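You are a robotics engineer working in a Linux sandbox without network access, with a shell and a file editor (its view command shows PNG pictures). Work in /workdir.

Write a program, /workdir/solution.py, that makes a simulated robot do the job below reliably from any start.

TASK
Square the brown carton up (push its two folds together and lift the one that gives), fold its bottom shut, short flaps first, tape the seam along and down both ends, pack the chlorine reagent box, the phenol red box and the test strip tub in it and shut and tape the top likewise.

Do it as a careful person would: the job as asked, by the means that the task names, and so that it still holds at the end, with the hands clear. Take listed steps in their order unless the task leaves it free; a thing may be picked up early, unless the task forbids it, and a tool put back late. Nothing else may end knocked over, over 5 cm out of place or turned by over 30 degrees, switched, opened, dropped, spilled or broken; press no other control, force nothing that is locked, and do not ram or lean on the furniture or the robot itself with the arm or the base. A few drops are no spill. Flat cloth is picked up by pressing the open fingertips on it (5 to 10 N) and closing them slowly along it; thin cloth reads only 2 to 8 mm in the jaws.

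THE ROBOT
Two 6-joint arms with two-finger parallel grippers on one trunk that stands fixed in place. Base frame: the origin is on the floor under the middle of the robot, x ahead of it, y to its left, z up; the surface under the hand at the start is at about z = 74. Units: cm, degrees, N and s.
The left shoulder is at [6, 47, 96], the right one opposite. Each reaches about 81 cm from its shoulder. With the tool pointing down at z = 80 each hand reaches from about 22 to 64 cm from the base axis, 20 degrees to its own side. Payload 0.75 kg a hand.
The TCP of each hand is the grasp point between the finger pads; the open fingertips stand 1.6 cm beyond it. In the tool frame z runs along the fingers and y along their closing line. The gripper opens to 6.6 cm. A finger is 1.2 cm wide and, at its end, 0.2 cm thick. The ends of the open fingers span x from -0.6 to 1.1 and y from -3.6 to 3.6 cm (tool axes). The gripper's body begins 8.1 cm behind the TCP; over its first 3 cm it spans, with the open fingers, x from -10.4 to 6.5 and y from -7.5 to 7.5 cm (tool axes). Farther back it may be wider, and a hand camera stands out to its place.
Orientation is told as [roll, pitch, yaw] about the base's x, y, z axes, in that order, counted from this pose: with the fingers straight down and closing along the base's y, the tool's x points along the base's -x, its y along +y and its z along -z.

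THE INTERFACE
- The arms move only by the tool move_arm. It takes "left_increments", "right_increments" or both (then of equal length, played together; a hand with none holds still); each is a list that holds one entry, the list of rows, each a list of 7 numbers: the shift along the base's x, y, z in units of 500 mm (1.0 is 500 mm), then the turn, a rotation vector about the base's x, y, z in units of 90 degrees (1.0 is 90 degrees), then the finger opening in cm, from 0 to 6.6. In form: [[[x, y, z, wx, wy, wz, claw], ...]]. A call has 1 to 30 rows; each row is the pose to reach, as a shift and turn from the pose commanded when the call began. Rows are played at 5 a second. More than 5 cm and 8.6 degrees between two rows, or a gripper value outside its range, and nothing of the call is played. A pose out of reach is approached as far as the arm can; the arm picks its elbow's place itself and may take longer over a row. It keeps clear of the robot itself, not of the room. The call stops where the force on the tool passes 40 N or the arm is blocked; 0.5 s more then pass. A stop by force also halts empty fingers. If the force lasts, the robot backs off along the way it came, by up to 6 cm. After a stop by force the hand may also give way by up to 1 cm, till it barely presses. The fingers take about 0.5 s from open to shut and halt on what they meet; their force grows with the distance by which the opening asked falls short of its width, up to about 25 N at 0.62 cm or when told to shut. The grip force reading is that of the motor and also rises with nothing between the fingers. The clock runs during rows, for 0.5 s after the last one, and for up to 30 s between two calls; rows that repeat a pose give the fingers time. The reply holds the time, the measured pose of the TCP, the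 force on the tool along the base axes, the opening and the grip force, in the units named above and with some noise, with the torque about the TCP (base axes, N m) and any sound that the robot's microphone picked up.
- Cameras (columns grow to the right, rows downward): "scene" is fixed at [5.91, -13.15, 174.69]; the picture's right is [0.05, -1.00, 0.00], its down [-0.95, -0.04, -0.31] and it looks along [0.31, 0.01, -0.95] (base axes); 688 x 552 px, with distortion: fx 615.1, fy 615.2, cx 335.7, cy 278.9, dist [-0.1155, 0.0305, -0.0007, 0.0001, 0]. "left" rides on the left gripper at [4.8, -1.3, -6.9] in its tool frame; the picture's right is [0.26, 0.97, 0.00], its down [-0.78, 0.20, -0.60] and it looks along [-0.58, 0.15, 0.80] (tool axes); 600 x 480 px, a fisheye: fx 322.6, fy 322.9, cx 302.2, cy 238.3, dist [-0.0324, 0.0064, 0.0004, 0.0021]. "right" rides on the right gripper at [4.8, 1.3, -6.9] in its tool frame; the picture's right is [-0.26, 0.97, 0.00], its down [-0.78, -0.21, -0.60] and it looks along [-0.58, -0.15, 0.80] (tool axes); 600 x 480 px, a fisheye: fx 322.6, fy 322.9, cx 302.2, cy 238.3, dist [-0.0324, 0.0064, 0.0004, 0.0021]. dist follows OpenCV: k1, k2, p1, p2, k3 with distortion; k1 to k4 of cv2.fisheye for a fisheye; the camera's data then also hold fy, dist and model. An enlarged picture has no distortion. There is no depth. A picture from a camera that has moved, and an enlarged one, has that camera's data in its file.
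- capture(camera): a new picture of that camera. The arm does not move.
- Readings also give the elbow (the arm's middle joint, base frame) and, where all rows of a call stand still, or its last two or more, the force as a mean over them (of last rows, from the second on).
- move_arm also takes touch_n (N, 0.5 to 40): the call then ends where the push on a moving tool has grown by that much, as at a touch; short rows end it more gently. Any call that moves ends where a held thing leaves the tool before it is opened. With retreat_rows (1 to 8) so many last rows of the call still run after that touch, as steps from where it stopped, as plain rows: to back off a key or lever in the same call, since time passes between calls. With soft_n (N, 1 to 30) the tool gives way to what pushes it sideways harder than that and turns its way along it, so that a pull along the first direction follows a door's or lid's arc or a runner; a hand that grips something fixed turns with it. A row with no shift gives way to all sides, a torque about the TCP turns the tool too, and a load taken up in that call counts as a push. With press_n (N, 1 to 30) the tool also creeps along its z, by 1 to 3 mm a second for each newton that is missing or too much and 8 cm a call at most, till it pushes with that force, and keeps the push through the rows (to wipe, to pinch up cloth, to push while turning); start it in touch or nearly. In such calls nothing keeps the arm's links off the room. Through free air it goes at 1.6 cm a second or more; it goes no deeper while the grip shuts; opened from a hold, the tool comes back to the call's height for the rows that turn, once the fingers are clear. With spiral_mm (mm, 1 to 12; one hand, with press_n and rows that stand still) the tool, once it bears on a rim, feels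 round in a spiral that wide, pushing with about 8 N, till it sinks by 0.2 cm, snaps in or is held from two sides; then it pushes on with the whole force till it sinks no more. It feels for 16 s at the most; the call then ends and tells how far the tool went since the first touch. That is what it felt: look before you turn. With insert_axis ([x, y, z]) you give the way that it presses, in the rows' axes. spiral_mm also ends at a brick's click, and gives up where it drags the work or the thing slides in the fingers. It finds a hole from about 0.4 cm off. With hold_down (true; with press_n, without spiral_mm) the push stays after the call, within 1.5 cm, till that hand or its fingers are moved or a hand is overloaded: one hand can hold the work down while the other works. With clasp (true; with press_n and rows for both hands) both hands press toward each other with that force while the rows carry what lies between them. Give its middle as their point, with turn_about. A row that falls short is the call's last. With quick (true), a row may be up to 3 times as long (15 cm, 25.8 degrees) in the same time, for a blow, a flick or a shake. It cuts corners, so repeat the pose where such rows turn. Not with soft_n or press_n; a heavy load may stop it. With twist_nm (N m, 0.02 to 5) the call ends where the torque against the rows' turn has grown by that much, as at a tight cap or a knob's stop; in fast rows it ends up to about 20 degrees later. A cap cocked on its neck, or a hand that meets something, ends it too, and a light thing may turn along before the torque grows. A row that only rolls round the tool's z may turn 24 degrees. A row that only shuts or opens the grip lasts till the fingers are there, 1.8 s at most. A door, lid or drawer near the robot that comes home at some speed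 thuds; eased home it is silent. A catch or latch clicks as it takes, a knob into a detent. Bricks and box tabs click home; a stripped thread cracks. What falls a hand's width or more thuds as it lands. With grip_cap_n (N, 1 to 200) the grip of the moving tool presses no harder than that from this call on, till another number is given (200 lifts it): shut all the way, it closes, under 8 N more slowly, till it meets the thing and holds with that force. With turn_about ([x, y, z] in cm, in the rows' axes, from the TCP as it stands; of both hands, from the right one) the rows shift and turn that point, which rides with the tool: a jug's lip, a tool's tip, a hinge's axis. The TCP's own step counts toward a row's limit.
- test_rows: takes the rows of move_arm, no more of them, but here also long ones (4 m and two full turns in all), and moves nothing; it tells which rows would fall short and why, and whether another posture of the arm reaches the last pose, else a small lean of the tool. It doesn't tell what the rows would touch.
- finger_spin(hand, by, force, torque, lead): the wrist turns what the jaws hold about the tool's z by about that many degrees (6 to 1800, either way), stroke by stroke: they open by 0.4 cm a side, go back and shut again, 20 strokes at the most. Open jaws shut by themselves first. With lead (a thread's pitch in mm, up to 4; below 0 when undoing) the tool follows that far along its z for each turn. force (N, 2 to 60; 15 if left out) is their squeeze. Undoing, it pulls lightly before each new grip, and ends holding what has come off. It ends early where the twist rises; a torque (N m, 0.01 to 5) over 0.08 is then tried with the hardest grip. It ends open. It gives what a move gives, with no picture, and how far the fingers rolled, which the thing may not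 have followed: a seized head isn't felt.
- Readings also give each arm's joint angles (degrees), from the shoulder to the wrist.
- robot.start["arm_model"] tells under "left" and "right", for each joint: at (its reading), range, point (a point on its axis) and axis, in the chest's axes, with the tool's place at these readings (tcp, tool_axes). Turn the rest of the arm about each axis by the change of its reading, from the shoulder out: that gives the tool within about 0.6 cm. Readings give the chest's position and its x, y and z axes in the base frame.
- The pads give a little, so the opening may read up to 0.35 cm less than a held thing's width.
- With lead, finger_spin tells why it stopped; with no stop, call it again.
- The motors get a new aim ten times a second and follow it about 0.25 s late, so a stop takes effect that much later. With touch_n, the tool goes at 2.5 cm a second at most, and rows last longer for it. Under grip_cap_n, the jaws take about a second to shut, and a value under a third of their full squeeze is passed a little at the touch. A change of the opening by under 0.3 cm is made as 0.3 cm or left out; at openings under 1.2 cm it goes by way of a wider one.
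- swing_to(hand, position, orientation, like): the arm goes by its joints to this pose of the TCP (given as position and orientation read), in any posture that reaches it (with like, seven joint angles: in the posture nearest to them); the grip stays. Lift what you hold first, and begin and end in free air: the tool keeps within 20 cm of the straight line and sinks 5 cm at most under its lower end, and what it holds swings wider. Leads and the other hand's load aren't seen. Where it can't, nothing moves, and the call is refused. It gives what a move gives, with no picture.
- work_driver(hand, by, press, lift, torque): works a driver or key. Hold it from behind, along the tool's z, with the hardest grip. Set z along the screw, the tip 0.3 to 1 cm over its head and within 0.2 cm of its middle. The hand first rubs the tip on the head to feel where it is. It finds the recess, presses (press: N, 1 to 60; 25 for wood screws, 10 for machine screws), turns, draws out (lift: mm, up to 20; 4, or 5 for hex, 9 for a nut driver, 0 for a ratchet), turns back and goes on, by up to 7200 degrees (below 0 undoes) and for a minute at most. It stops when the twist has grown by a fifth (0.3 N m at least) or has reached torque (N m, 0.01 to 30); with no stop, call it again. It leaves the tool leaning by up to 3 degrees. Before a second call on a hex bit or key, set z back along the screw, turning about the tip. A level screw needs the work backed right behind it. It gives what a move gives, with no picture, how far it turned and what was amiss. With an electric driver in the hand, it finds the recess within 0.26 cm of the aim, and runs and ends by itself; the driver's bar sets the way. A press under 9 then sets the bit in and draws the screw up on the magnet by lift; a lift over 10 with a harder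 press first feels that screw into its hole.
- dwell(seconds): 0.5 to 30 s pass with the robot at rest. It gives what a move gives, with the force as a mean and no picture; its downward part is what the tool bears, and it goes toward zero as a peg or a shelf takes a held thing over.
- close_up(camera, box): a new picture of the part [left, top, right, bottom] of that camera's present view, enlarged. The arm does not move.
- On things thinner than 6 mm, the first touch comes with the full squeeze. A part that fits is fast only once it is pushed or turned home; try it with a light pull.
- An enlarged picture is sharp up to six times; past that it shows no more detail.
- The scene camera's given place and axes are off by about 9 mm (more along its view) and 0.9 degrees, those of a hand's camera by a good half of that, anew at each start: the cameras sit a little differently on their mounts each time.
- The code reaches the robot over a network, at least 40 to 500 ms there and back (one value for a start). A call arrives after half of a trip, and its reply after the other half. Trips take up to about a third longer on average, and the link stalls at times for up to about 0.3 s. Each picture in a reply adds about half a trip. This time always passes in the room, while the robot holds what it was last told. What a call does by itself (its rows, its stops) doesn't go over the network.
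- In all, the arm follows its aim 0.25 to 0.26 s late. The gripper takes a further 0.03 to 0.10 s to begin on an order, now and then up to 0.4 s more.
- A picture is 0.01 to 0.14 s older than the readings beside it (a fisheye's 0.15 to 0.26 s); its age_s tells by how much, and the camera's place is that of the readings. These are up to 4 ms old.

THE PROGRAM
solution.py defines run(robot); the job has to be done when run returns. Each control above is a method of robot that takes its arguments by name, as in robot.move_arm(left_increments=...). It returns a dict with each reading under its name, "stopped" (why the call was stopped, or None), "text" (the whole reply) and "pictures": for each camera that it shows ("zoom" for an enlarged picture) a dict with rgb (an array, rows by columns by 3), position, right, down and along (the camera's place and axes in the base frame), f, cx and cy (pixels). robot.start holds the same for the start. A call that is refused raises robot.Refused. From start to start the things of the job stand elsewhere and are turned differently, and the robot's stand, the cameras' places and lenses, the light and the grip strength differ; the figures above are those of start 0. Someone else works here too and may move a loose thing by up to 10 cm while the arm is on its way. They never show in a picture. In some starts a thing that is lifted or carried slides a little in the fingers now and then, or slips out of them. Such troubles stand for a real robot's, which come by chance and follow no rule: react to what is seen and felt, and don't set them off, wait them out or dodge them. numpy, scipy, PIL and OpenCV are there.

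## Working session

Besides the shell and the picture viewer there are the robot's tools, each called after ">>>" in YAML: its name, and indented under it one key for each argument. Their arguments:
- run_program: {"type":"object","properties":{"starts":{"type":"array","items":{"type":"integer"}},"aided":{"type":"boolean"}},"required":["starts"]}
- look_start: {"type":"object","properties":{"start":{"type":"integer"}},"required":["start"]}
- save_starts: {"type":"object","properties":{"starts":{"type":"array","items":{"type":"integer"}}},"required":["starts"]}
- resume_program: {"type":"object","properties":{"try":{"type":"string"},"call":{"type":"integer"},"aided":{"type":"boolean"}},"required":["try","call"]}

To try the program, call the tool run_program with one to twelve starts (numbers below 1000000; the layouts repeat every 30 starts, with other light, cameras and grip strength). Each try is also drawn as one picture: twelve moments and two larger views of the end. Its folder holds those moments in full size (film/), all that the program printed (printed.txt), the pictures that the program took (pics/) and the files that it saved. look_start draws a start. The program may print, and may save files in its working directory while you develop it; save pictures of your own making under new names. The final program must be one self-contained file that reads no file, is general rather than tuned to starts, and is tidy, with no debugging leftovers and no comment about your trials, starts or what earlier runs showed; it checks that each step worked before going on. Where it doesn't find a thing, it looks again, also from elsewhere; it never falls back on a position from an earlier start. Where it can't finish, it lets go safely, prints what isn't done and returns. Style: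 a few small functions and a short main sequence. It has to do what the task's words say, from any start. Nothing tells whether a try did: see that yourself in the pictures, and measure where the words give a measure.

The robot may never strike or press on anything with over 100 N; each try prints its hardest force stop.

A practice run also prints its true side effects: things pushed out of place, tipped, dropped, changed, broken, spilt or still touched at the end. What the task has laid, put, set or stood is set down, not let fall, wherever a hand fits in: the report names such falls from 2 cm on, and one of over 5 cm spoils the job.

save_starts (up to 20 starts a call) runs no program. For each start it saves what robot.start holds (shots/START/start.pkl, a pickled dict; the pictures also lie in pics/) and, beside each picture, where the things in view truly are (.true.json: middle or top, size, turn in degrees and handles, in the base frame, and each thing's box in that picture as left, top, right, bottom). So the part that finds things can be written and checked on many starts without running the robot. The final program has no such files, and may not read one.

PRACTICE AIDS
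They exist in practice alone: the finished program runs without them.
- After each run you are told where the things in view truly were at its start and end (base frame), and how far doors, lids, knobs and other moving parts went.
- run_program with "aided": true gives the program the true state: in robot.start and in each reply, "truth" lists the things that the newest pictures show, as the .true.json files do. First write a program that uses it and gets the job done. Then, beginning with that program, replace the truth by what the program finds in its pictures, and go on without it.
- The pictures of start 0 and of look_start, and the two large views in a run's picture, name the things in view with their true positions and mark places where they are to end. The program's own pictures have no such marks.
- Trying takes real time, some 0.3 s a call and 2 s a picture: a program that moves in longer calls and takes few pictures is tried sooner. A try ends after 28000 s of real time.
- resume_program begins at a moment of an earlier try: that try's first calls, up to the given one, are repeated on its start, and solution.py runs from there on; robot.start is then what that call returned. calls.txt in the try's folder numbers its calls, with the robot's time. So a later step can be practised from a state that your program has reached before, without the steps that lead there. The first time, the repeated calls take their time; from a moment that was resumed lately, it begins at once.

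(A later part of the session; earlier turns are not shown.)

```bash
cd /workdir; ls; cat core.py
```

```text
an4.py
an5.py
core.py
dbg.py
dev.py
e20.py
e21.py
e22.py
e23.py
e24.py
e25.py
e26.py
e27.py
e28.py
e29.py
e30.py
e31.py
kin.py
lib.py
mk.py
mk.sh
mont.py
old
pics
runs
shots
solution.py
start0
tab.py
v
x.py
"""Square a carton up, shut and tape its bottom, pack three things, shut and tape its top.

Lengths are in cm and angles in degrees; poses are (position, rotation matrix) in the base frame.
"""
import cv2
import numpy as np
from scipy import ndimage, optimize
from scipy.spatial.transform import Rotation

X, Y, Z = np.eye(3)
DOWN = np.diag([-1.0, 1.0, -1.0])
TABLE = 74.0
OPEN = 6.6


class Trouble(Exception):
    """A step did not work."""


# ---------------------------------------------------------------- geometry

def vec(*parts):
    return np.array(parts, float)


def unit(v):
    return np.asarray(v, float) / np.linalg.norm(v)


def cos(angle):
    return np.cos(np.radians(angle))


def sin(angle):
    return np.sin(np.radians(angle))


def wrap(angle, period=360):
    return (angle + period / 2) % period - period / 2


def heading(v):
    return np.degrees(np.arctan2(v[1], v[0]))


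def rot(axis, angle):
    return Rotation.from_rotvec(unit(axis) * angle, degrees=True).as_matrix()


def rotvec(R):
    return Rotation.from_matrix(R).as_rotvec(degrees=True)


def frame(z, x=None, y=None):
    """Axes with the given z and, as nearly as can be, the given x or y."""
    z = unit(z)
    y = unit(np.cross(z, x if y is None else np.cross(y, z)))
    return np.column_stack([np.cross(y, z), y, z])


def between(a, b, share):
    """The pose that lies this share of the way from a to b."""
    turn = Rotation.from_rotvec(rotvec(b[1] @ a[1].T) * share, degrees=True).as_matrix()
    return a[0] + (b[0] - a[0]) * share, turn @ a[1]


# ---------------------------------------------------------------- arms

UPPER, FORE, HAND, CRANK = 30.58, 30.0, 19.97, 11.24
JOINT_RANGE = np.array([[-175, 175], [-104, 70], [2, 178], [-175, 175], [-105, 126], [-175, 175]])
TOOL = np.array([[0.0, 0, 1], [0, 1, 0], [-1, 0, 0]])


class Arm:
    """One arm: its kinematics, its readings, and the lag of its soft joints."""

    def __init__(self, name, reply):
        self.name = name
        self.side = 1 if name == "left" else -1
        self.shoulder = vec(6, 47 * self.side, 96)
        self.grip = OPEN
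        self.read(reply)
        self.lagging = vec(0, -0.7, -0.1, 0, 0, 0)
        self.rebase()
        self.command = self.pose_at(self.joints - self.lag(self.joints))

    def read(self, reply):
        self.p = vec(*reply[self.name + "_position"])
        self.R = Rotation.from_euler("xyz", reply[self.name + "_orientation"], degrees=True).as_matrix() @ DOWN
        self.q = np.delete(reply[self.name + "_joint angles"], 2)
        self.force = vec(*reply.get(self.name + "_mean force", reply[self.name + "_force"]))
        self.width = reply[self.name + "_grip_width"]

    def rebase(self):
        """Take the measured pose as the one wanted."""
        self.aim = (self.p, self.R)
        self.joints = self.solve(self.aim, self.q)
        self.turning_point = self.joints.copy()
        self.trim = np.zeros(6)

    def pose_at(self, q):
        R = rot(Z, -self.side * q[0]) @ rot(Y, q[1])
        wrist = self.shoulder + R @ vec(sin(CRANK), 0, cos(CRANK)) * UPPER
        R = R @ rot(Y, q[2] - 90)
        wrist = wrist + R[:, 0] * FORE
        R = R @ rot(X, -self.side * q[3]) @ rot(Y, q[4]) @ rot(X, -self.side * q[5]) @ TOOL
        return wrist + R[:, 2] * HAND, R

    def solve(self, pose, near):
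        """The joints for a pose, in the posture nearest to the given one."""
        p, R = pose
        d = p - R[:, 2] * HAND - self.shoulder
        reach, span = np.hypot(d[0], d[1]), np.linalg.norm(d)
        bend = np.arccos(np.clip((UPPER ** 2 + span ** 2 - FORE ** 2) / (2 * UPPER * span), -1, 1))
        upper = heading((reach, d[2])) + np.degrees(bend)
        fore = heading((reach - UPPER * cos(upper), d[2] - UPPER * sin(upper)))
        wrist = (rot(Z, heading(d)) @ rot(Y, -fore)).T @ R @ TOOL.T
        a, b, c = Rotation.from_matrix(wrist).as_euler("XYX", degrees=True)
        s = -self.side
        ways = [vec(s * heading(d), 90 - CRANK - upper, CRANK + upper - fore, wrap(s * a + k), e, wrap(s * c + k))
                for k, e in ((0, b), (180, -b))]
        return min(ways, key=lambda q: np.abs(wrap(q - near)).sum())

    def reaches(self, pose, margin=3):
        q = self.solve(pose, vec(0, 0, 90, 0, 90, 0))
        inside = np.all(q > JOINT_RANGE[:, 0] + margin) and np.all(q < JOINT_RANGE[:, 1] - margin)
        return inside and np.linalg.norm(self.pose_at(q)[0] - pose[0]) < 0.05

    def lag(self, q):
        """How far the joints rest from their command, through gravity and friction."""
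        elbow = cos(q[1] + q[2] - 90)
        shoulder = elbow + 1.58 * sin(q[1] + CRANK)
        sag = vec(0, 0.53 * shoulder, 0.38 * elbow, 0, 0, 0)
        friction = vec(0.12, 0.39 * shoulder + 0.09, 0.36 * elbow + 0.1, 0.14, 0.14, 0.14)
        return sag + friction * self.lagging

    def lead(self, pose):
        """The command that brings the tool to this pose, coming from the last one."""
        q = self.solve(pose, self.joints)
        step = wrap(q - self.turning_point)
        moved = np.abs(step) > 0.06
        self.lagging = np.where(moved, -np.sign(step), self.lagging)
        self.turning_point = np.where(moved, q, self.turning_point)
        self.trim = self.trim * np.exp(-np.abs(wrap(q - self.joints)) / 15)
        self.aim, self.joints = pose, q
        return self.pose_at(q - self.lag(q) + self.trim)

    def correct(self):
        """Make the next command take up what the joints still lack."""
        lack = wrap(self.joints - self.solve((self.p, self.R), self.joints))
        off = np.abs(lack) > 0.08
        same_way = np.sign(lack) == -self.lagging
        self.trim = np.clip(self.trim + np.where(off, np.where(same_way, lack, 0.4 * lack), 0), -2, 2)
        self.lagging = np.where(off, -np.sign(lack), self.lagging)

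    def resync(self):
        """After a long move in free air, put what is amiss down to the reckoning of the command."""
        self.command = (self.command[0] + self.error, self.R @ self.aim[1].T @ self.command[1])

    def rows_to(self, p=None, R=None, grip=None, speed=3.0, start=None):
        """Evenly spaced (position, axes, grip) rows to a pose; what is left out stays."""
        p0, R0, grip0 = start or (*self.aim, self.grip)
        goal = (p0 if p is None else np.asarray(p, float), R0 if R is None else R)
        turn = np.linalg.norm(rotvec(goal[1] @ R0.T))
        n = int(np.ceil(max(0.5, np.linalg.norm(goal[0] - p0) / speed, turn / min(6, 4 * speed))))
        return [(*between((p0, R0), goal, (i + 1) / n), grip0 if grip is None else grip) for i in range(n)]

    def rows_through(self, stations, speed=3.0):
        rows = []
        for station in stations:
            rows += self.rows_to(*station, speed=speed, start=rows[-1] if rows else None)
        return rows

    @property
    def error(self):
        return self.p - self.aim[0]


class Rig:
    """The robot: both arms and the cameras."""

    def __init__(self, robot):
        self.robot = robot
        self.left, self.right = self.arms = Arm("left", robot.start), Arm("right", robot.start)

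    def take(self, reply):
        if "left_position" in reply:
            for arm in self.arms:
                arm.read(reply)
        return reply

    def play(self, tracks, hold=0, **options):
        """Play rows of one or both arms together. False if the arms were stopped."""
        n = max(len(rows) for rows in tracks.values())
        tracks = {arm: [rows[min(len(rows) - 1, i)] for i in range(n + hold)] for arm, rows in tracks.items()}
        for first in range(0, n + hold, 30):
            call = {}
            for arm, rows in tracks.items():
                p0, R0 = arm.command
                steps = []
                for p, R, arm.grip in rows[first:first + 30]:
                    arm.command = arm.lead((p, R))
                    steps.append([*(arm.command[0] - p0) / 50, *rotvec(arm.command[1] @ R0.T) / 90, arm.grip])
                call[arm.name + "_increments"] = [np.array(steps).tolist()]
            if self.take(self.robot.move_arm(**call, **options))["stopped"]:
                for arm in tracks:
                    arm.rebase()
                    arm.command = arm.aim
                return False
        return True

    def go(self, arm, p=None, R=None, grip=None, speed=3.0, **options):
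        return self.play({arm: arm.rows_to(p, R, grip, speed)}, **options)

    def shift(self, arm, by, **options):
        return self.go(arm, arm.aim[0] + by, **options)

    def via(self, arm, *stations, speed=3.0, **options):
        return self.play({arm: arm.rows_through(stations, speed)}, **options)

    def settle(self, *arms, within=0.12):
        """In free air, bring the measured poses to the wanted ones."""
        for _ in range(3):
            off = [arm for arm in arms if np.linalg.norm(arm.error) > within]
            if not off:
                return
            for arm in off:
                arm.correct()
            self.play({arm: arm.rows_to() for arm in off}, hold=1)

    def look(self, camera):
        return self.take(self.robot.capture(camera=camera))["pictures"][camera]

    def zoom(self, camera, box):
        return self.take(self.robot.close_up(camera=camera, box=[int(b) for b in box]))["pictures"]["zoom"]


# ---------------------------------------------------------------- cameras

def project(cam, points):
    """Pixels of base-frame points."""
    x, y, z = ((np.atleast_2d(points) - cam["position"]) @ np.array([cam["right"], cam["down"], cam["along"]]).T).T
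    k = cam.get("dist")
    if cam.get("model") == "fisheye":
        r = np.hypot(x, y) + 1e-9
        t = np.arctan2(r, z)
        t = t * (1 + k[0] * t ** 2 + k[1] * t ** 4 + k[2] * t ** 6 + k[3] * t ** 8)
        u, v = x / r * t, y / r * t
    else:
        u, v = x / z, y / z
        if cam.get("model"):
            r2 = np.minimum(u * u + v * v, 1.5)
            g = 1 + k[0] * r2 + k[1] * r2 ** 2 + k[4] * r2 ** 3
            u, v = (u * g + 2 * k[2] * u * v + k[3] * (r2 + 2 * u * u),
                    v * g + k[2] * (r2 + 2 * v * v) + 2 * k[3] * u * v)
    return np.column_stack([cam["f"] * u + cam["cx"], cam.get("fy", cam["f"]) * v + cam["cy"]])
```

```bash
cd /workdir; cat dbg.py; cat x.py; cat mk.py; cat e31.py
```

```text
# ---- dev helpers
import pickle, copy, base64
from PIL import Image
np.set_printoptions(precision=2,suppress=True,linewidth=170)
class Dev(Rig):
    def __init__(s,robot):
        s.last=robot.start
        if 'left_position' not in s.last: s.last=robot.dwell(seconds=0.5); robot.start=s.last
        Rig.__init__(s,robot); s.truth=s.last.get('truth') or []; s.mem={}; s.log={}; s.base=0; s.shots=0
        if 'STATE' in globals():
            l,r,s.mem,s.base=pickle.loads(base64.b64decode(STATE))
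            s.left.__dict__.update(l); s.right.__dict__.update(r); Rig.take(s,s.last)
        s.known={t['name']:t for t in s.truth}
    @property
    def n(s): return s.base+s.robot._n-1
    def note(s):
        s.log[s.n]=pickle.dumps((s.left.__dict__,s.right.__dict__,s.mem,s.n))
    def dump(s): pickle.dump(s.log,open('state.pkl','wb'))
    def take(s,r):
        Rig.take(s,r)
        if 'left_position' in r: s.last=r
        if 'truth' in r: s.truth=r['truth']; s.known.update({t['name']:t for t in s.truth})
        if r.get('stopped'): print(f'[{s.n}] STOP',r['stopped'][:150])
        elif 'short' in r.get('text','') : print(f'[{s.n}] TEXT',[l[:300] for l in r['text'].split('\n') if 'short' in l])
        s.note(); return r
    def play(s,*a,**k):
        ok=Rig.play(s,*a,**k); s.note(); return ok
    def snap(s,c,name=None,at=None,half=90):
        p=s.look(c)
        if at is not None:
            u,v=project(p,np.array(at,float))[0]; H,W=p['rgb'].shape[:2]; hv=half*H/W
            u=np.clip(u,half,W-half); v=np.clip(v,hv,H-hv); p=s.zoom(c,[u-half,v-hv,u+half,v+hv])
        if name is None: name=f'a{s.shots:02d}'; s.shots+=1
        s.save(p,name); return p
    def save(s,p,name):
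        Image.fromarray(p['rgb']).save(name+'.png')
        pickle.dump(dict(pic=p,last={k:v for k,v in s.last.items() if k!='pictures'},truth=s.truth,n=s.n),open(name+'.pkl','wb'))
    def thing(s,n):
        for t in s.truth:
            if t['name']==n: return t
    def wait(s,t=0.5): return s.take(s.robot.dwell(seconds=t))
    def line(s,tag='',*arms):
        o=f'[{s.n}] {tag}'
        for a in arms: o+=f" {a.name[0].upper()}{a.p.round(1)} e{a.error.round(2)} F{a.force.round(0)}"+(f" w{a.width}" if a.grip<6.6 else '')
        t=s.thing('brown carton')
        if t: o+=f" C{t['centre']} y{t['yaw']:.0f} t{t['tilt']}"
        fl={}
        for t in s.truth:
            n=t['name'].split()
            if n[0]=='brown' and 'now' in t:
                k=''.join(w[0] for w in n[2:]); fl['W' if k[1]=='w' else k[:2]]=180-t['now'] if k=='bw' else t['now']
        o+=' '+' '.join(f'{k}={v:.0f}' for k,v in sorted(fl.items()) if abs(v)>0.7)
        print(' '.join(o.split()).replace('[ ','[').replace('. ',' ').replace('.]',']'))
    def cpose(s):
        t=s.known['brown carton']; return np.array(t['centre']),rot(Z,t['yaw']+90)
    def test(s,a,p,R,tag=''):
        p0,R_=a.command
        r=s.robot.test_rows(**{a.name+'_increments':[[[*map(float,(np.array(p)-p0)/50),*map(float,rotvec(R@R_.T)/90),float(a.grip)]]]})
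        print('test',tag,np.array(p).round(1),r['text'][:200])
def run(robot):
    b=Dev(robot)
    try: main(b,b.left,b.right)
    finally: b.dump()
def press(b,a,d,step=0.35,n=10,lag=0.35):
    """advance till the tool lags by this much more"""
    e0=-a.error@d
    for k in range(n):
        b.shift(a,d*step,hold=1,speed=1)
        if -a.error@d-e0>lag: return True
    return False
def carry(b,a,name,to,yaw=None):
    t=b.known[name]; y=wrap(t['yaw'],180) if 'box' in name else 0; P=np.array(t['centre']); P[2]=76.3
    b.via(a,(P+Z*12,rot(Z,y)@DOWN,OPEN),(P+Z*4,)); b.go(a,P,speed=1.5,hold=1); b.line('at',a)
    b.go(a,grip=0,hold=4,grip_cap_n=10); b.line('shut',a)
    T=vec(*to,76.3)
    b.via(a,(P+Z*9,),(T+Z*9,rot(Z,y if yaw is None else yaw)@DOWN),(T+Z*2,)); b.go(a,T,speed=1,hold=1)
    b.go(a,grip=OPEN,hold=2,grip_cap_n=200); b.shift(a,Z*12)
def drag(b,Ct,yt,at=(0,-12,0)):
    R=b.right; C,Rz=b.cpose(); P=C+Rz@at
    b.go(R,[P[0],P[1],82],Rz@DOWN,OPEN); b.go(R,[P[0],P[1],76.8],hold=1); press(b,R,-Z); b.line('press',R)
    for k in range(3):
        C,Rz=b.cpose(); dR=rot(Z,yt+90)@Rz.T; p,Q=R.aim
        b.go(R,p+(np.r_[Ct,74.2]+dR@(R.p-C)-R.p)*[1,1,0],dR@Q,speed=1.2,hold=1); b.line('drag',R)
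    b.go(R,R.p*[1,1,0]+Z*R.aim[0][2],R.R); b.shift(R,Z*6)
def clasp_pose(a,P,Rz,t,dip,half):
    Q=Rz@rot(X,a.side*dip)@rot(Y,t)@frame(-a.side*Y,x=-Z)
    return P+Rz[:,1]*a.side*(half+0.6*sin(dip))-Q@[0.2,0,1.6],Q
def both(b,f,speed=2.0,grip=None,hold=1,**k):
    rows={a:a.rows_to(*f(a),grip=grip,speed=speed) for a in b.arms}
    n=max(len(r) for r in rows.values())
    rows={a:[(*between(a.aim,r[-1][:2],(i+1)/n),r[-1][2]) for i in range(n)] for a,r in rows.items()}
    return b.play(rows,hold=hold,**k)
def sweep(b,f,n,hold=1,**k):
    return b.play({a:[(*f(a,(i+1)/n),a.grip) for i in range(n)] for a in b.arms},hold=hold,**k)
def stand(b,along=False):
    """centre on the table and axes of the standing carton"""
    l,r=b.known['brown carton left wall']['centre'],b.known['brown carton right wall']['centre']
    l,r=np.array(l),np.array(r); M=(l+r)/2; M[2]=74; d=l-r
    if d[1]<0 and not along: d=-d
    if along:
        d=rot(Z,90)@d
        if d[1]<0: d=-d
    return M,rot(Z,heading(d)-90)
def track(b,f,steps,gain=0.7,mask=(1,1,1),off=None,cap=3.5):
    off=off or {a:np.zeros(3) for a in b.arms}
    for s in steps:
        both(b,lambda a:(f(a,*s)[0]+off[a],f(a,*s)[1]),speed=1)
        for a in b.arms: off[a]=np.clip(off[a]+gain*(f(a,*s)[0]-a.p)*mask,-cap,cap)
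        b.line(str(s)+' '+str((L_:=b.left).p-f(L_,*s)[0])+str(b.right.p-f(b.right,*s)[0]))
    return off
ROLLER=vec(14.1,-4.1,0)
def gunR(move,a):
    c,s=cos(a),sin(a); x=-c*Z-s*move; y=-c*move+s*Z
    return np.column_stack([x,y,np.cross(x,y)])
GT=np.column_stack([-Z,Y,X])   # tool axes in the gun frame
def gunpose(b,P,Rg,tilt=0):
    return P+Rg@(b.mem['grip']-ROLLER),Rg@rot(Y,tilt)@GT
def takegun(b):
    R=b.right
    b.go(R,[42,-55,100],DOWN,OPEN); R.resync(); b.look('right')
    g=b.thing('blue tape gun'); Rg=rot(Z,g['yaw']); G=np.array(g['centre']); P=G+Rg@[-10.5,-1.7,-0.5]
    b.via(R,(P+Z*12,Rg@DOWN),(P+Z*3,)); b.go(R,P,speed=1,hold=1); b.settle(R)
    b.go(R,grip=0,hold=3,grip_cap_n=200)
    b.via(R,*[(P+Rg@[25*(1-cos(a)),0,25*sin(a)+1],) for a in (15,30,45,60)],speed=1.5)
    b.shift(R,Z*10,hold=2); b.go(R,hold=5,grip_cap_n=12); b.go(R,hold=5,grip_cap_n=200)
    b.mem['grip']=vec(-11.9,-1.7,-1.3); b.mem['home']=P,Rg
def gline(b,tag=''):
    g=b.thing('blue tape gun'); R=b.right; o=''
    Rg=R.R@(rot(Y,b.mem.get('tilt',0))@GT).T
    if g:
        o=f"c{(Rg.T@(np.array(g['centre'])-R.p)+b.mem['grip']).round(1)}"
    b.line(f"{tag} {o} ro{(R.p+Rg@(ROLLER-b.mem['grip'])).round(1)}",R)
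#!/usr/bin/env python3
import sys,pickle,base64,glob
a=sys.argv[1:]; st=''
if a[0]=='-r':
    d=glob.glob(f'/workdir/runs/{a[1]}*')[0]; log=pickle.load(open(d+'/state.pkl','rb'))
    st='STATE=%r\n'%base64.b64encode(log[int(a[2])]); a=a[3:]
open('/workdir/solution.py','w').write(''.join(open('/workdir/'+f).read() for f in ['core.py']+a[:-1]+['dbg.py',a[-1]])+st)
def main(b,L,R):
    b.look('scene')
    M,Rz=vec(40.25,0.7,74),rot(Z,-1.3); w,u,_=Rz.T
    def pose(a,d,h):
        Q=Rz@rot(X,-a.side*5)@rot(Z,a.side*45)@DOWN
        return M+u*a.side*(11.2-d)+Z*(17.3+h)-Q@[0.2,0,1.6],Q
    b.wait(25); b.line('held')
    both(b,lambda a:pose(a,3.5,-3),speed=1)
    both(b,lambda a:pose(a,3,4),speed=2)
    both(b,lambda a:pose(a,-8,13),speed=3,grip=OPEN); L.resync(); R.resync(); b.look('scene'); b.line('free')
    b.go(R,[40,-30,105],DOWN)
    M,Rz=stand(b); w,u,_=Rz.T
    P=M-w*7.7+Z*23.5; Q=Rz@rot(Z,90)@DOWN
    b.go(L,P+Z*7,Q,4); b.settle(L); b.go(L,P,speed=1.5); b.go(L,grip=0,hold=3); b.shift(L,Z*0.6); b.line('grip',L)
    M1,R1=vec(37,-2,74),rot(Z,-90)
    def f(s):
        m,r=between((M,Rz),(M1,R1),s); return m+r@[-7.7,0,24.1],r@rot(Z,90)@DOWN
    b.via(L,*[f(s) for s in np.linspace(0,1,7)[1:]],speed=1.5,hold=1); b.shift(L,-Z*0.5); b.line('turned',L)
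    b.go(L,grip=4,hold=2); b.shift(L,Z*8); b.look('scene'); b.line('free',L)
    M,Rz=stand(b,True); w,u,_=Rz.T; print(M,heading(w))
    def pose(a,t,r=4.5,out=0,dip=None):
        dip=min(t,42) if dip is None else dip
        Q=Rz@rot(X,a.side*dip)@frame(-a.side*Y,x=-Z)
        return M+u*a.side*(7.7+out-r*sin(t)+0.2*cos(t))+Z*(17.7+r*cos(t)+0.2*sin(t))-Q@[0.2,0,1.6],Q
    both(b,lambda a:pose(a,0,12,8,30),speed=3,grip=5)
    both(b,lambda a:pose(a,0,4.5,2),speed=3); b.settle(L,R); b.look('scene')
    for t in [0,15,30,45,60,75,90,100]:
        both(b,lambda a:pose(a,t),speed=1); b.line(f't{t}',L,R)
    b.wait(25); b.line('held')
    both(b,lambda a:pose(a,35,6,0,42),speed=1)
    both(b,lambda a:pose(a,0,12,8,42),speed=3); b.snap('scene'); b.line('free')
```

View /workdir/start0/pics/000_scene.png

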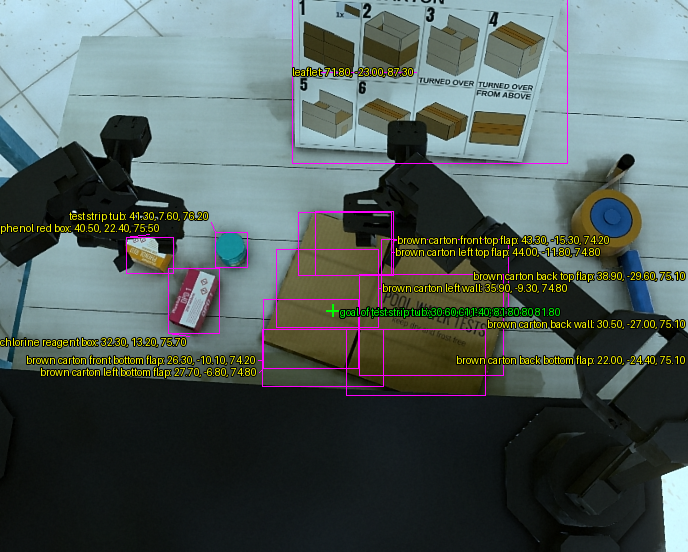

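```bash
cd /workdir; ls runs | tail -20; ls runs/043_start12; cat runs/043_start12/printed.txt | tail -30; cat dev.py; ls v | head -80; cat shots/12/pics/000_scene.true.json | head -c 3500
```

```text
024_start12
025_start12
026_start12
027_start12
028_start12
029_start12
030_start12
031_start12
032_start12
033_start12
034_start12
035_start12
036_start12
037_start12
038_start12
039_start12
040_start12
041_start12
042_start12
043_start12
a00.pkl
a00.png
calls.txt
film
film.png
pics
printed.txt
solution.py
state.pkl
[161] held C[31.6, 1.3, 86.6] y-92 t90 W=90 bt=-3 fb=-1 ft=10 lb=145 rb=146
[165] free C[32.9, 2.5, 86.6] y-92 t90 W=89 bt=2 fb=-1 ft=1 lb=88 rb=88
[171] grip L[33 2.3 98.2] e[0.11 -0.08 0.08] F[0 -1 -6] w0.25 C[33.0, 2.5, 87.2] y-91 t92 W=88 bt=1 ft=1 lb=88 rb=88
[173] turned L[36.9 5.3 97.7] e[-0.13 -0.37 0.08] F[-0 -3 6] w0.25 C[36.3, 6.3, 86.8] y-178 t90 W=87 bt=2 fb=1 ft=-1 lb=88 rb=88
[176] free L[37.1 5.4 105.5] e[0.11 -0.26 -0.1 ] F[-9 13 -7] w4.05 C[36.2, 6.4, 86.6] y-178 t90 W=87 bt=2 fb=1 ft=-1 lb=88 rb=88
[36.15 -1.35 74.  ] 1.797931856900519
[183] t0 L[35.8 8.2 96.3] e[-0.06 0.1 -0.06] F[-6 6 4] w5.04 R[36.6 -11 96.4] e[0.17 -0.14 0.05] F[-6 -5 3] w5.0 C[36.4, 6.8, 86.6] y-178 t90 W=87 bb=1 bt=1 fb=2 lb=88 rb=88
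[184] t15 L[36.5 7.4 96.6] e[0.64 0.56 -0.08] F[-1 6 -3] w5.04 R[37.2 -10.5 96.6] e[0.83 -0.89 -0.11] F[0 -6 -7] w5.0 C[36.8, 6.6, 86.6] y-179 t90 W=89 bb=9 bt=1 fb=10 lb=88 rb=88
[185] t30 L[37.2 6.6 96.6] e[1.29 1.07 -0.02] F[1 8 -2] w5.04 R[38 -9.8 96.9] e[1.67 -1.5 0.2 ] F[2 -8 -4] w5.0 C[36.8, 6.6, 86.6] y-179 t90 W=89 bb=14 bt=1 fb=20 lb=88 rb=88
[186] t45 L[37.5 5.4 96.4] e[1.54 1.08 0.14] F[-6 12 3] w5.04 R[38.4 -8.8 96.3] e[2.02 -1.76 0.07] F[-5 -15 3] w5.0 C[36.8, 7.4, 86.6] y-179 t90 W=89 bb=15 fb=42 ft=6 lb=88 rb=88
[187] t60 L[37.6 4.7 95.4] e[1.64 1.12 0.04] F[-5 12 4] w5.04 R[38.5 -8.3 95.2] e[2.2 -2.02 -0.09] F[-4 -14 4] w5.0 C[36.7, 8.2, 86.5] y-179 t89 W=89 bb=10 fb=69 ft=10 lb=89 rb=88
[188] t75 L[36.8 3.5 94.5] e[0.8 0.37 0.23] F[-3 8 5] w5.04 R[36.9 -6.4 94.2] e[0.65 -0.64 -0.08] F[-4 -8 2] w5.0 C[36.7, 10.4, 86.6] y178 t85 W=88 bb=2 fb=89 ft=4 lb=90 rb=90
[189] t90 L[36.3 2.9 93.4] e[0.24 -0.01 0.23] F[3 -1 6] w5.05 R[36.4 -5.9 93.1] e[0.08 -0.3 0 ] F[1 -1 3] w5.0 C[36.2, 11.5, 86.6] y178 t90 W=88 bb=1 fb=87 ft=3 lb=90 rb=89
[190] t100 L[36.2 2.8 92.8] e[0.23 -0.09 0.43] F[0 1 9] w5.02 R[36.4 -5.8 92.8] e[0.11 -0.19 0.48] F[-3 -5 7] w4.98 C[36.2, 11.6, 86.6] y178 t90 W=88 bb=1 fb=90 ft=3 lb=91 rb=90
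[191] held C[36.2, 11.6, 86.6] y178 t90 W=88 bb=1 fb=90 ft=3 lb=91 rb=90
[194] free C[36.0, 11.8, 86.6] y179 t90 W=88 bb=1 fb=53 ft=2 lb=88 rb=88
exec(open('/workdir/kin.py').read()); exec(open('/workdir/lib.py').read())
import glob
from PIL import ImageDraw
def shot(s): return pickle.load(open(f'/workdir/shots/{s}/start.pkl','rb'))
def pk(run,name): return pickle.load(open(glob.glob(f'/workdir/runs/{run}*/{name}.pkl')[0],'rb'))
def draw(c,lines,scale=1,col=(255,0,0),im=None):
    if im is None:
        im=Image.fromarray(c['rgb']); im=im.resize((im.width*scale,im.height*scale),Image.LANCZOS)
    d=ImageDraw.Draw(im)
    for a,b_ in lines:
        P=np.linspace(a,b_,20); ok=(P-c['position'])@c['along']>0.5
        uv=(project(c,P[ok])+0.5)*scale-0.5
        if len(uv)>1: d.line([tuple(x) for x in uv],fill=col)
    return im
def rectify(c,O,ex,ey,xr,yr,s=30):
    xs=np.arange(xr[0],xr[1],1/s); ys=np.arange(yr[1],yr[0],-1/s)
    P=np.array(O)+xs[None,:,None]*np.array(ex)+ys[:,None,None]*np.array(ey)
    uv=project(c,P.reshape(-1,3)).reshape(len(ys),len(xs),2).astype('f4')
    im=Image.fromarray(cv2.remap(c['rgb'],uv[...,0],uv[...,1],cv2.INTER_CUBIC)); d=ImageDraw.Draw(im)
    for x in range(int(xr[0]),int(xr[1])+1):
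        for y in range(int(yr[0]),int(yr[1])+1):
            a,b_=(x-xr[0])*s,(yr[1]-y)*s; k=2 if x%5==0 and y%5==0 else 0.6
            d.ellipse([a-k,b_-k,a+k,b_+k],fill=(255,0,0))
            if k==2: d.text((a+3,b_),f'{x},{y}',fill=(255,0,0))
    return im
def truths(s):
    return json.load(open(glob.glob(f'/workdir/shots/{s}/pics/*scene*.true.json')[0]))
def tr(s,name):
    return [t for t in truths(s)['things'] if t['name']==name][0]
def grid(ims,cols,out='/workdir/v/m.jpg'):
    w=max(i.width for i in ims); h=max(i.height for i in ims)
    W=Image.new('RGB',(w*cols,h*((len(ims)+cols-1)//cols)))
    for i,im in enumerate(ims): W.paste(im,(i%cols*w,i//cols*h))
    W.save(out,quality=88)
all0.jpg
all1.jpg
id.pkl
m.jpg
p17.png
p26.png
p27.png
p28.png
{"time_s": 0.0, "things": [{"name": "brown carton", "centre": [36.0, -4.1, 74.2], "size": [22.0, 10.1, 0.4], "yaw": -78.0, "tilt": 0, "foot_top_z": [74.0, 74.3]}, {"name": "chlorine reagent box", "centre": [42.6, 20.5, 75.7], "size": [9.5, 4.8, 3.4], "yaw": -34.0, "tilt": 0, "foot_top_z": [74.0, 77.4], "box": [191, 321, 228, 378]}, {"name": "brown carton inside", "top": [31.6, -5.0, 81.8], "size": [20.8, 13.8], "yaw": -78.0}, {"name": "phenol red box", "centre": [31.6, 26.9, 75.5], "size": [7.5, 4.4, 3.0], "yaw": 141.0, "tilt": 0, "foot_top_z": [74.0, 77.0], "box": [185, 398, 225, 447]}, {"name": "test strip tub", "centre": [55.7, 16.3, 76.2], "size": [5.0, 5.0, 4.5], "yaw": -112.0, "tilt": 0, "foot_top_z": [74.0, 78.5], "box": [181, 258, 213, 290]}, {"name": "brown carton left bottom flap", "centre": [26.9, -2.5, 74.8], "handles": [[24.5, -5.4, 74.9]], "moves": "turns", "axis": [0.21, -0.98, 0.03], "pivot": [30.7, -1.7, 74.8], "now": 0.0, "shut_open": [90.0, 0.0], "box": [322, 322, 412, 406]}, {"name": "brown carton left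 top flap", "centre": [43.5, 1.1, 74.8], "handles": [[46.4, 1.8, 74.8]], "moves": "turns", "axis": [-0.21, 0.98, -0.03], "pivot": [39.8, 0.3, 74.8], "now": 0.0, "shut_open": [90.0, 0.0], "box": [260, 252, 347, 334]}, {"name": "brown carton front bottom flap", "centre": [27.3, -6.0, 74.2], "handles": [[23.6, -3.1, 74.2]], "moves": "turns", "axis": [-0.21, 0.98, 0.0], "pivot": [31.0, -5.2, 74.2], "now": 0.0, "shut_open": [90.0, 0.0], "box": [329, 327, 430, 408]}, {"name": "brown carton left wall", "centre": [35.2, -0.7, 74.8], "moves": "turns", "axis": [-0.98, -0.21, 0.0], "pivot": [36.8, -8.0, 74.9], "now": 2.0, "shut_open": [90.0, 0.0], "box": [286, 281, 375, 375]}, {"name": "brown carton back bottom flap", "centre": [30.5, -20.6, 75.1], "handles": [[28.3, -24.7, 75.1]], "moves": "turns", "axis": [0.21, -0.98, 0.0], "pivot": [34.2, -19.8, 75.1], "now": 0.0, "shut_open": [90.0, 0.0], "box": [395, 276, 481, 349]}, {"name": "brown carton back wall", "centre": [39.2, -18.7, 75.1], "moves": "turns", "axis": [-0.98, -0.21, 0.0], "pivot": [41.5, -29.5, 74.9], "now": 178.0, "shut_open": [90.0, 0.0], "box": [346, 203, 437, 297]}, {"name": "brown carton front top flap", "centre": [44.7, -2.2, 74.2], "handles": [[47.6, -1.6, 74.2]], "moves": "turns", "axis": [0.21, -0.98, 0.0], "pivot": [40.9, -3.0, 74.2], "now": 0.0, "shut_open": [90.0, 0.0], "box": [259, 250, 347, 332]}, {"name": "brown carton back top flap", "centre": [47.9, -16.8, 75.1], "handles": [[50.8, -16.2, 75.1]], "moves": "turns", "axis": [-0.21, 0.98, 0.0], "pivot": [44.1, -17.7, 75.1], "now": 0.0, "shut_open": [90.0, 0.0], "box": [320, 178, 431, 277]}]}
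```

```bash
cd /workdir; ls runs/042_start12 runs/042_start12/film; cat runs/042_start12/printed.txt | tail -22; cat e30.py; grep -l "gun" runs/*/solution.py | head -50; for d in runs/*; do echo -n "$d: "; ls $d/*.png | xargs -n1 basename | tr '\n' ' '; echo; done | cut -c1-200
```

```text
runs/042_start12:
calls.txt
film
film.png
pics
printed.txt
solution.py
state.pkl

runs/042_start12/film:
00_240s.png
01_240s.png
02_240s.png
03_250s.png
04_265s.png
05_267s.png
06_275s.png
07_290s.png
08_292s.png
09_307s.png
10_320s.png
11_320s.png
[175] (1, 4) [1.19 1.19 0.01][-0.42 0.32 0.14] C[33.1, 2.1, 86.6] y-85 t90 W=88 bb=9 bt=1 fb=7 lb=86 rb=85
[176] (2, 4) [1.12 0.87 0.11][-0.53 0.23 -0.04] C[32.7, 1.9, 86.6] y-83 t90 W=88 bb=14 bt=1 fb=9 lb=86 rb=86
[177] (3, 3.7) [1.27 0.95 0.25][-0.55 0.13 -0.08] C[32.5, 1.8, 86.6] y-82 t90 W=88 bb=20 bt=1 fb=11 lb=86 rb=86
[178] (3.7, 3.2) [1.52 0.94 0.67][-0.55 0.18 -0.09] C[32.3, 1.8, 86.6] y-82 t90 W=88 bb=23 fb=14 ft=1 lb=86 rb=86
[179] (4.3, 2.4) [-0.87 -1.53 1.06][-0.26 0.23 -0.07] C[32.8, 1.9, 86.7] y-82 t90 W=88 bb=60 bt=2 fb=12 lb=87 rb=89
[180] (4.6, 1.5) [-1.44 -1.34 0.56][0.45 -0.17 -0.06] C[33.4, 1.4, 86.6] y-77 t90 W=88 bb=77 bt=2 fb=9 lb=88 rb=89
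[181] (4.6, 0.7) [-1.58 -1.26 -0.01][0.62 -0.25 -0.05] C[33.6, 1.4, 86.7] y-77 t90 W=88 bb=88 bt=2 fb=9 lb=90 rb=90
[182] (4.6, 0.2) [-1.11 -0.99 0.21][0.76 -0.34 0.01] C[34.1, 1.4, 86.7] y-77 t90 W=89 bb=90 bt=5 fb=5 lb=90 rb=90
[182] L[42.9 2.2 93.2] e[-0.33 -0.58 0.76] F[-9 5 3] w0.0 R[33 1.2 93.7] e[-0.56 0.36 -0.03] F[5 10 -2] w0.0 C[34.1, 1.4, 86.7] y-77 t90 W=89 bb=90 bt=5 fb=5 lb=90 rb=90
[185] free C[34.3, 1.6, 86.6] y-77 t90 W=90 bb=47 bt=2 fb=2 lb=87 rb=87
[192] (0, 4) [0.65 0.59 0.12][-0.4 0.2 0.24] C[34.4, 1.6, 86.6] y-74 t90 W=88 bb=47 fb=8 lb=87 rb=89
[193] (1, 4) [0.69 0.73 0.15][-0.35 0.15 0.08] C[34.5, 1.5, 86.7] y-74 t90 W=88 bb=47 fb=15 lb=87 rb=88
[194] (2, 4) [0.85 0.82 0.17][-0.27 0.07 -0 ] C[34.7, 1.4, 86.8] y-73 t91 W=88 bb=47 fb=21 lb=87 rb=88
[195] (3, 3.7) [1.11 0.95 0.24][-0.98 0.49 0.09] C[34.7, 2.0, 86.7] y-75 t90 W=88 bb=47 bt=3 fb=25 lb=87 rb=88
[196] (3.7, 3.2) [1.18 1.03 0.29][-1.11 0.8 0.31] C[34.7, 2.3, 86.6] y-75 t90 W=87 bb=47 bt=3 fb=36 lb=88 rb=89
[197] (4.3, 2.4) [1.12 0.96 0.34][-0.87 0.79 0.34] C[34.7, 2.3, 86.6] y-75 t90 W=87 bb=47 bt=2 fb=55 ft=1 lb=89 rb=89
[198] (4.6, 1.5) [-0.01 -0.76 0.39][1.06 -0.63 0.18] C[33.9, 0.0, 86.6] y-72 t90 W=87 bb=47 bt=-2 fb=82 ft=2 lb=90 rb=89
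[199] (4.6, 0.7) [-2.4 -2.23 0.1 ][2.62 -1.41 0.64] C[32.4, -3.1, 86.6] y-65 t90 W=87 bb=39 bt=-1 fb=69 ft=1 lb=89 rb=88
[200] (4.6, 0.2) [-1.88 -1.4 -0.44][0.95 -0.67 0.77] C[30.6, -2.0, 86.6] y-70 t90 W=87 bb=37 bt=-1 fb=71 ft=2 lb=89 rb=88
[200] L[47.6 4.8 90.8] e[-0.07 0.02 -0.08] F[-9 6 1] w0.0 R[39.4 0.8 93.9] e[0.73 -0.33 1.16] F[8 7 4] w0.0 C[30.6, -2.0, 86.6] y-70 t90 W=87 bb=37 bt=-1 fb=71 ft=2 lb=89 rb=88
[203] free C[30.3, -1.9, 86.6] y-70 t90 W=87 bb=37 bt=-1 fb=40 ft=2 lb=88 rb=88
[216] c[-0.2 -0.3 -0.1] ro[43.8 -56 82.7] R[42.7 -53.6 108.7] e[0.06 0.1 -0.33] F[-7 1 -8] w2.17 C[30.3, -1.9, 86.6] y-70 t90 W=87 bb=37 bt=-1 fb=40 ft=2 lb=88 rb=88
def main(b,L,R):
    b.snap('scene',at=[40,2,97],half=90); b.snap('left'); b.snap('right'); b.line('',L,R); print(L.q,R.q)
    for k in range(3):
        both(b,lambda a:(a.aim[0]-X*a.side*0.45,a.aim[1]),speed=1); b.line('',L,R)
    b.snap('scene',at=[40,2,97],half=90)
runs/005_start1/solution.py
runs/018_start12/solution.py
runs/019_start12/solution.py
runs/020_start12/solution.py
runs/021_start12/solution.py
runs/022_start12/solution.py
runs/023_start12/solution.py
runs/023_start3/solution.py
runs/023_start7/solution.py
runs/042_start12/solution.py
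runs/043_start12/solution.py
runs/002_start1: 
runs/004_start1: film.png 
runs/005_start1: film.png g0.png g1.png g2.png g3.png gz0.png gz1.png gz2.png gz3.png l0.png l1.png r1.png s0.png z0.png 
runs/006_start1: a0.png a1.png a2.png a3.png a4.png film.png 
runs/007_start12: a0.png a1.png a2.png a3.png film.png 
runs/008_start12: a0.png a100.png a200.png a30.png film.png r100.png r30.png 
runs/009_start12: a1.png a2.png a3.png a4.png film.png 
runs/010_start12: a1.png a2.png a3.png a4.png a5.png film.png 
runs/011_start12: film.png l0.png l1.png l2.png l3.png z0.png z1.png z2.png z3.png z4.png z5.png 
runs/012_start12: a0.png a1.png a2.png a3.png film.png 
runs/013_start12: a.png film.png l.png r.png 
runs/014_start12: a0.6.png a0.75.png a0.9.png film.png 
runs/015_start12: a0.png a1.png a2.png a3.png film.png 
runs/016_start12: a0.png a1.png a2.png a3.png film.png 
runs/017_start12: a0.png a1.png a2.png a3.png film.png 
runs/018_start12: film.png 
runs/019_start12: film.png g0.png g1.png g2.png g3.png g4.png 
runs/020_start12: film.png g0.png g1.png g2.png 
runs/021_start12: film.png g0.png g1.png g2.png g3.png g4.png 
runs/022_start12: film.png g0.png g1.png g2.png g3.png g4.png g5.png 
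runs/023_start12: film.png 
runs/023_start3: film.png 
runs/023_start7: film.png 
runs/024_start12: a00.png a01.png a02.png film.png leaf.png 
runs/025_start12: a00.png a01.png a02.png a03.png a04.png a05.png film.png 
runs/026_start12: a00.png a01.png a02.png film.png 
runs/027_start12: a00.png a01.png film.png 
runs/028_start12: a00.png film.png 
runs/029_start12: a00.png a01.png a02.png a03.png film.png 
runs/030_start12: a00.png a01.png a02.png film.png 
runs/031_start12: film.png 
runs/032_start12: a00.png a01.png film.png 
runs/033_start12: film.png 
runs/034_start12: a00.png a01.png film.png 
runs/035_start12: a00.png a01.png film.png 
runs/036_start12: a00.png a01.png film.png 
runs/037_start12: a00.png a01.png film.png 
runs/038_start12: a00.png a01.png film.png 
runs/039_start12: a00.png a01.png film.png 
runs/040_start12: a00.png a01.png film.png 
runs/041_start12: a00.png a01.png a02.png a03.png film.png 
runs/042_start12: film.png 
runs/043_start12: a00.png film.png ls: cannot access 'runs/002_start1/*.png': No such file or directory
basename: missing operand
Try 'basename --help' for more information.
```

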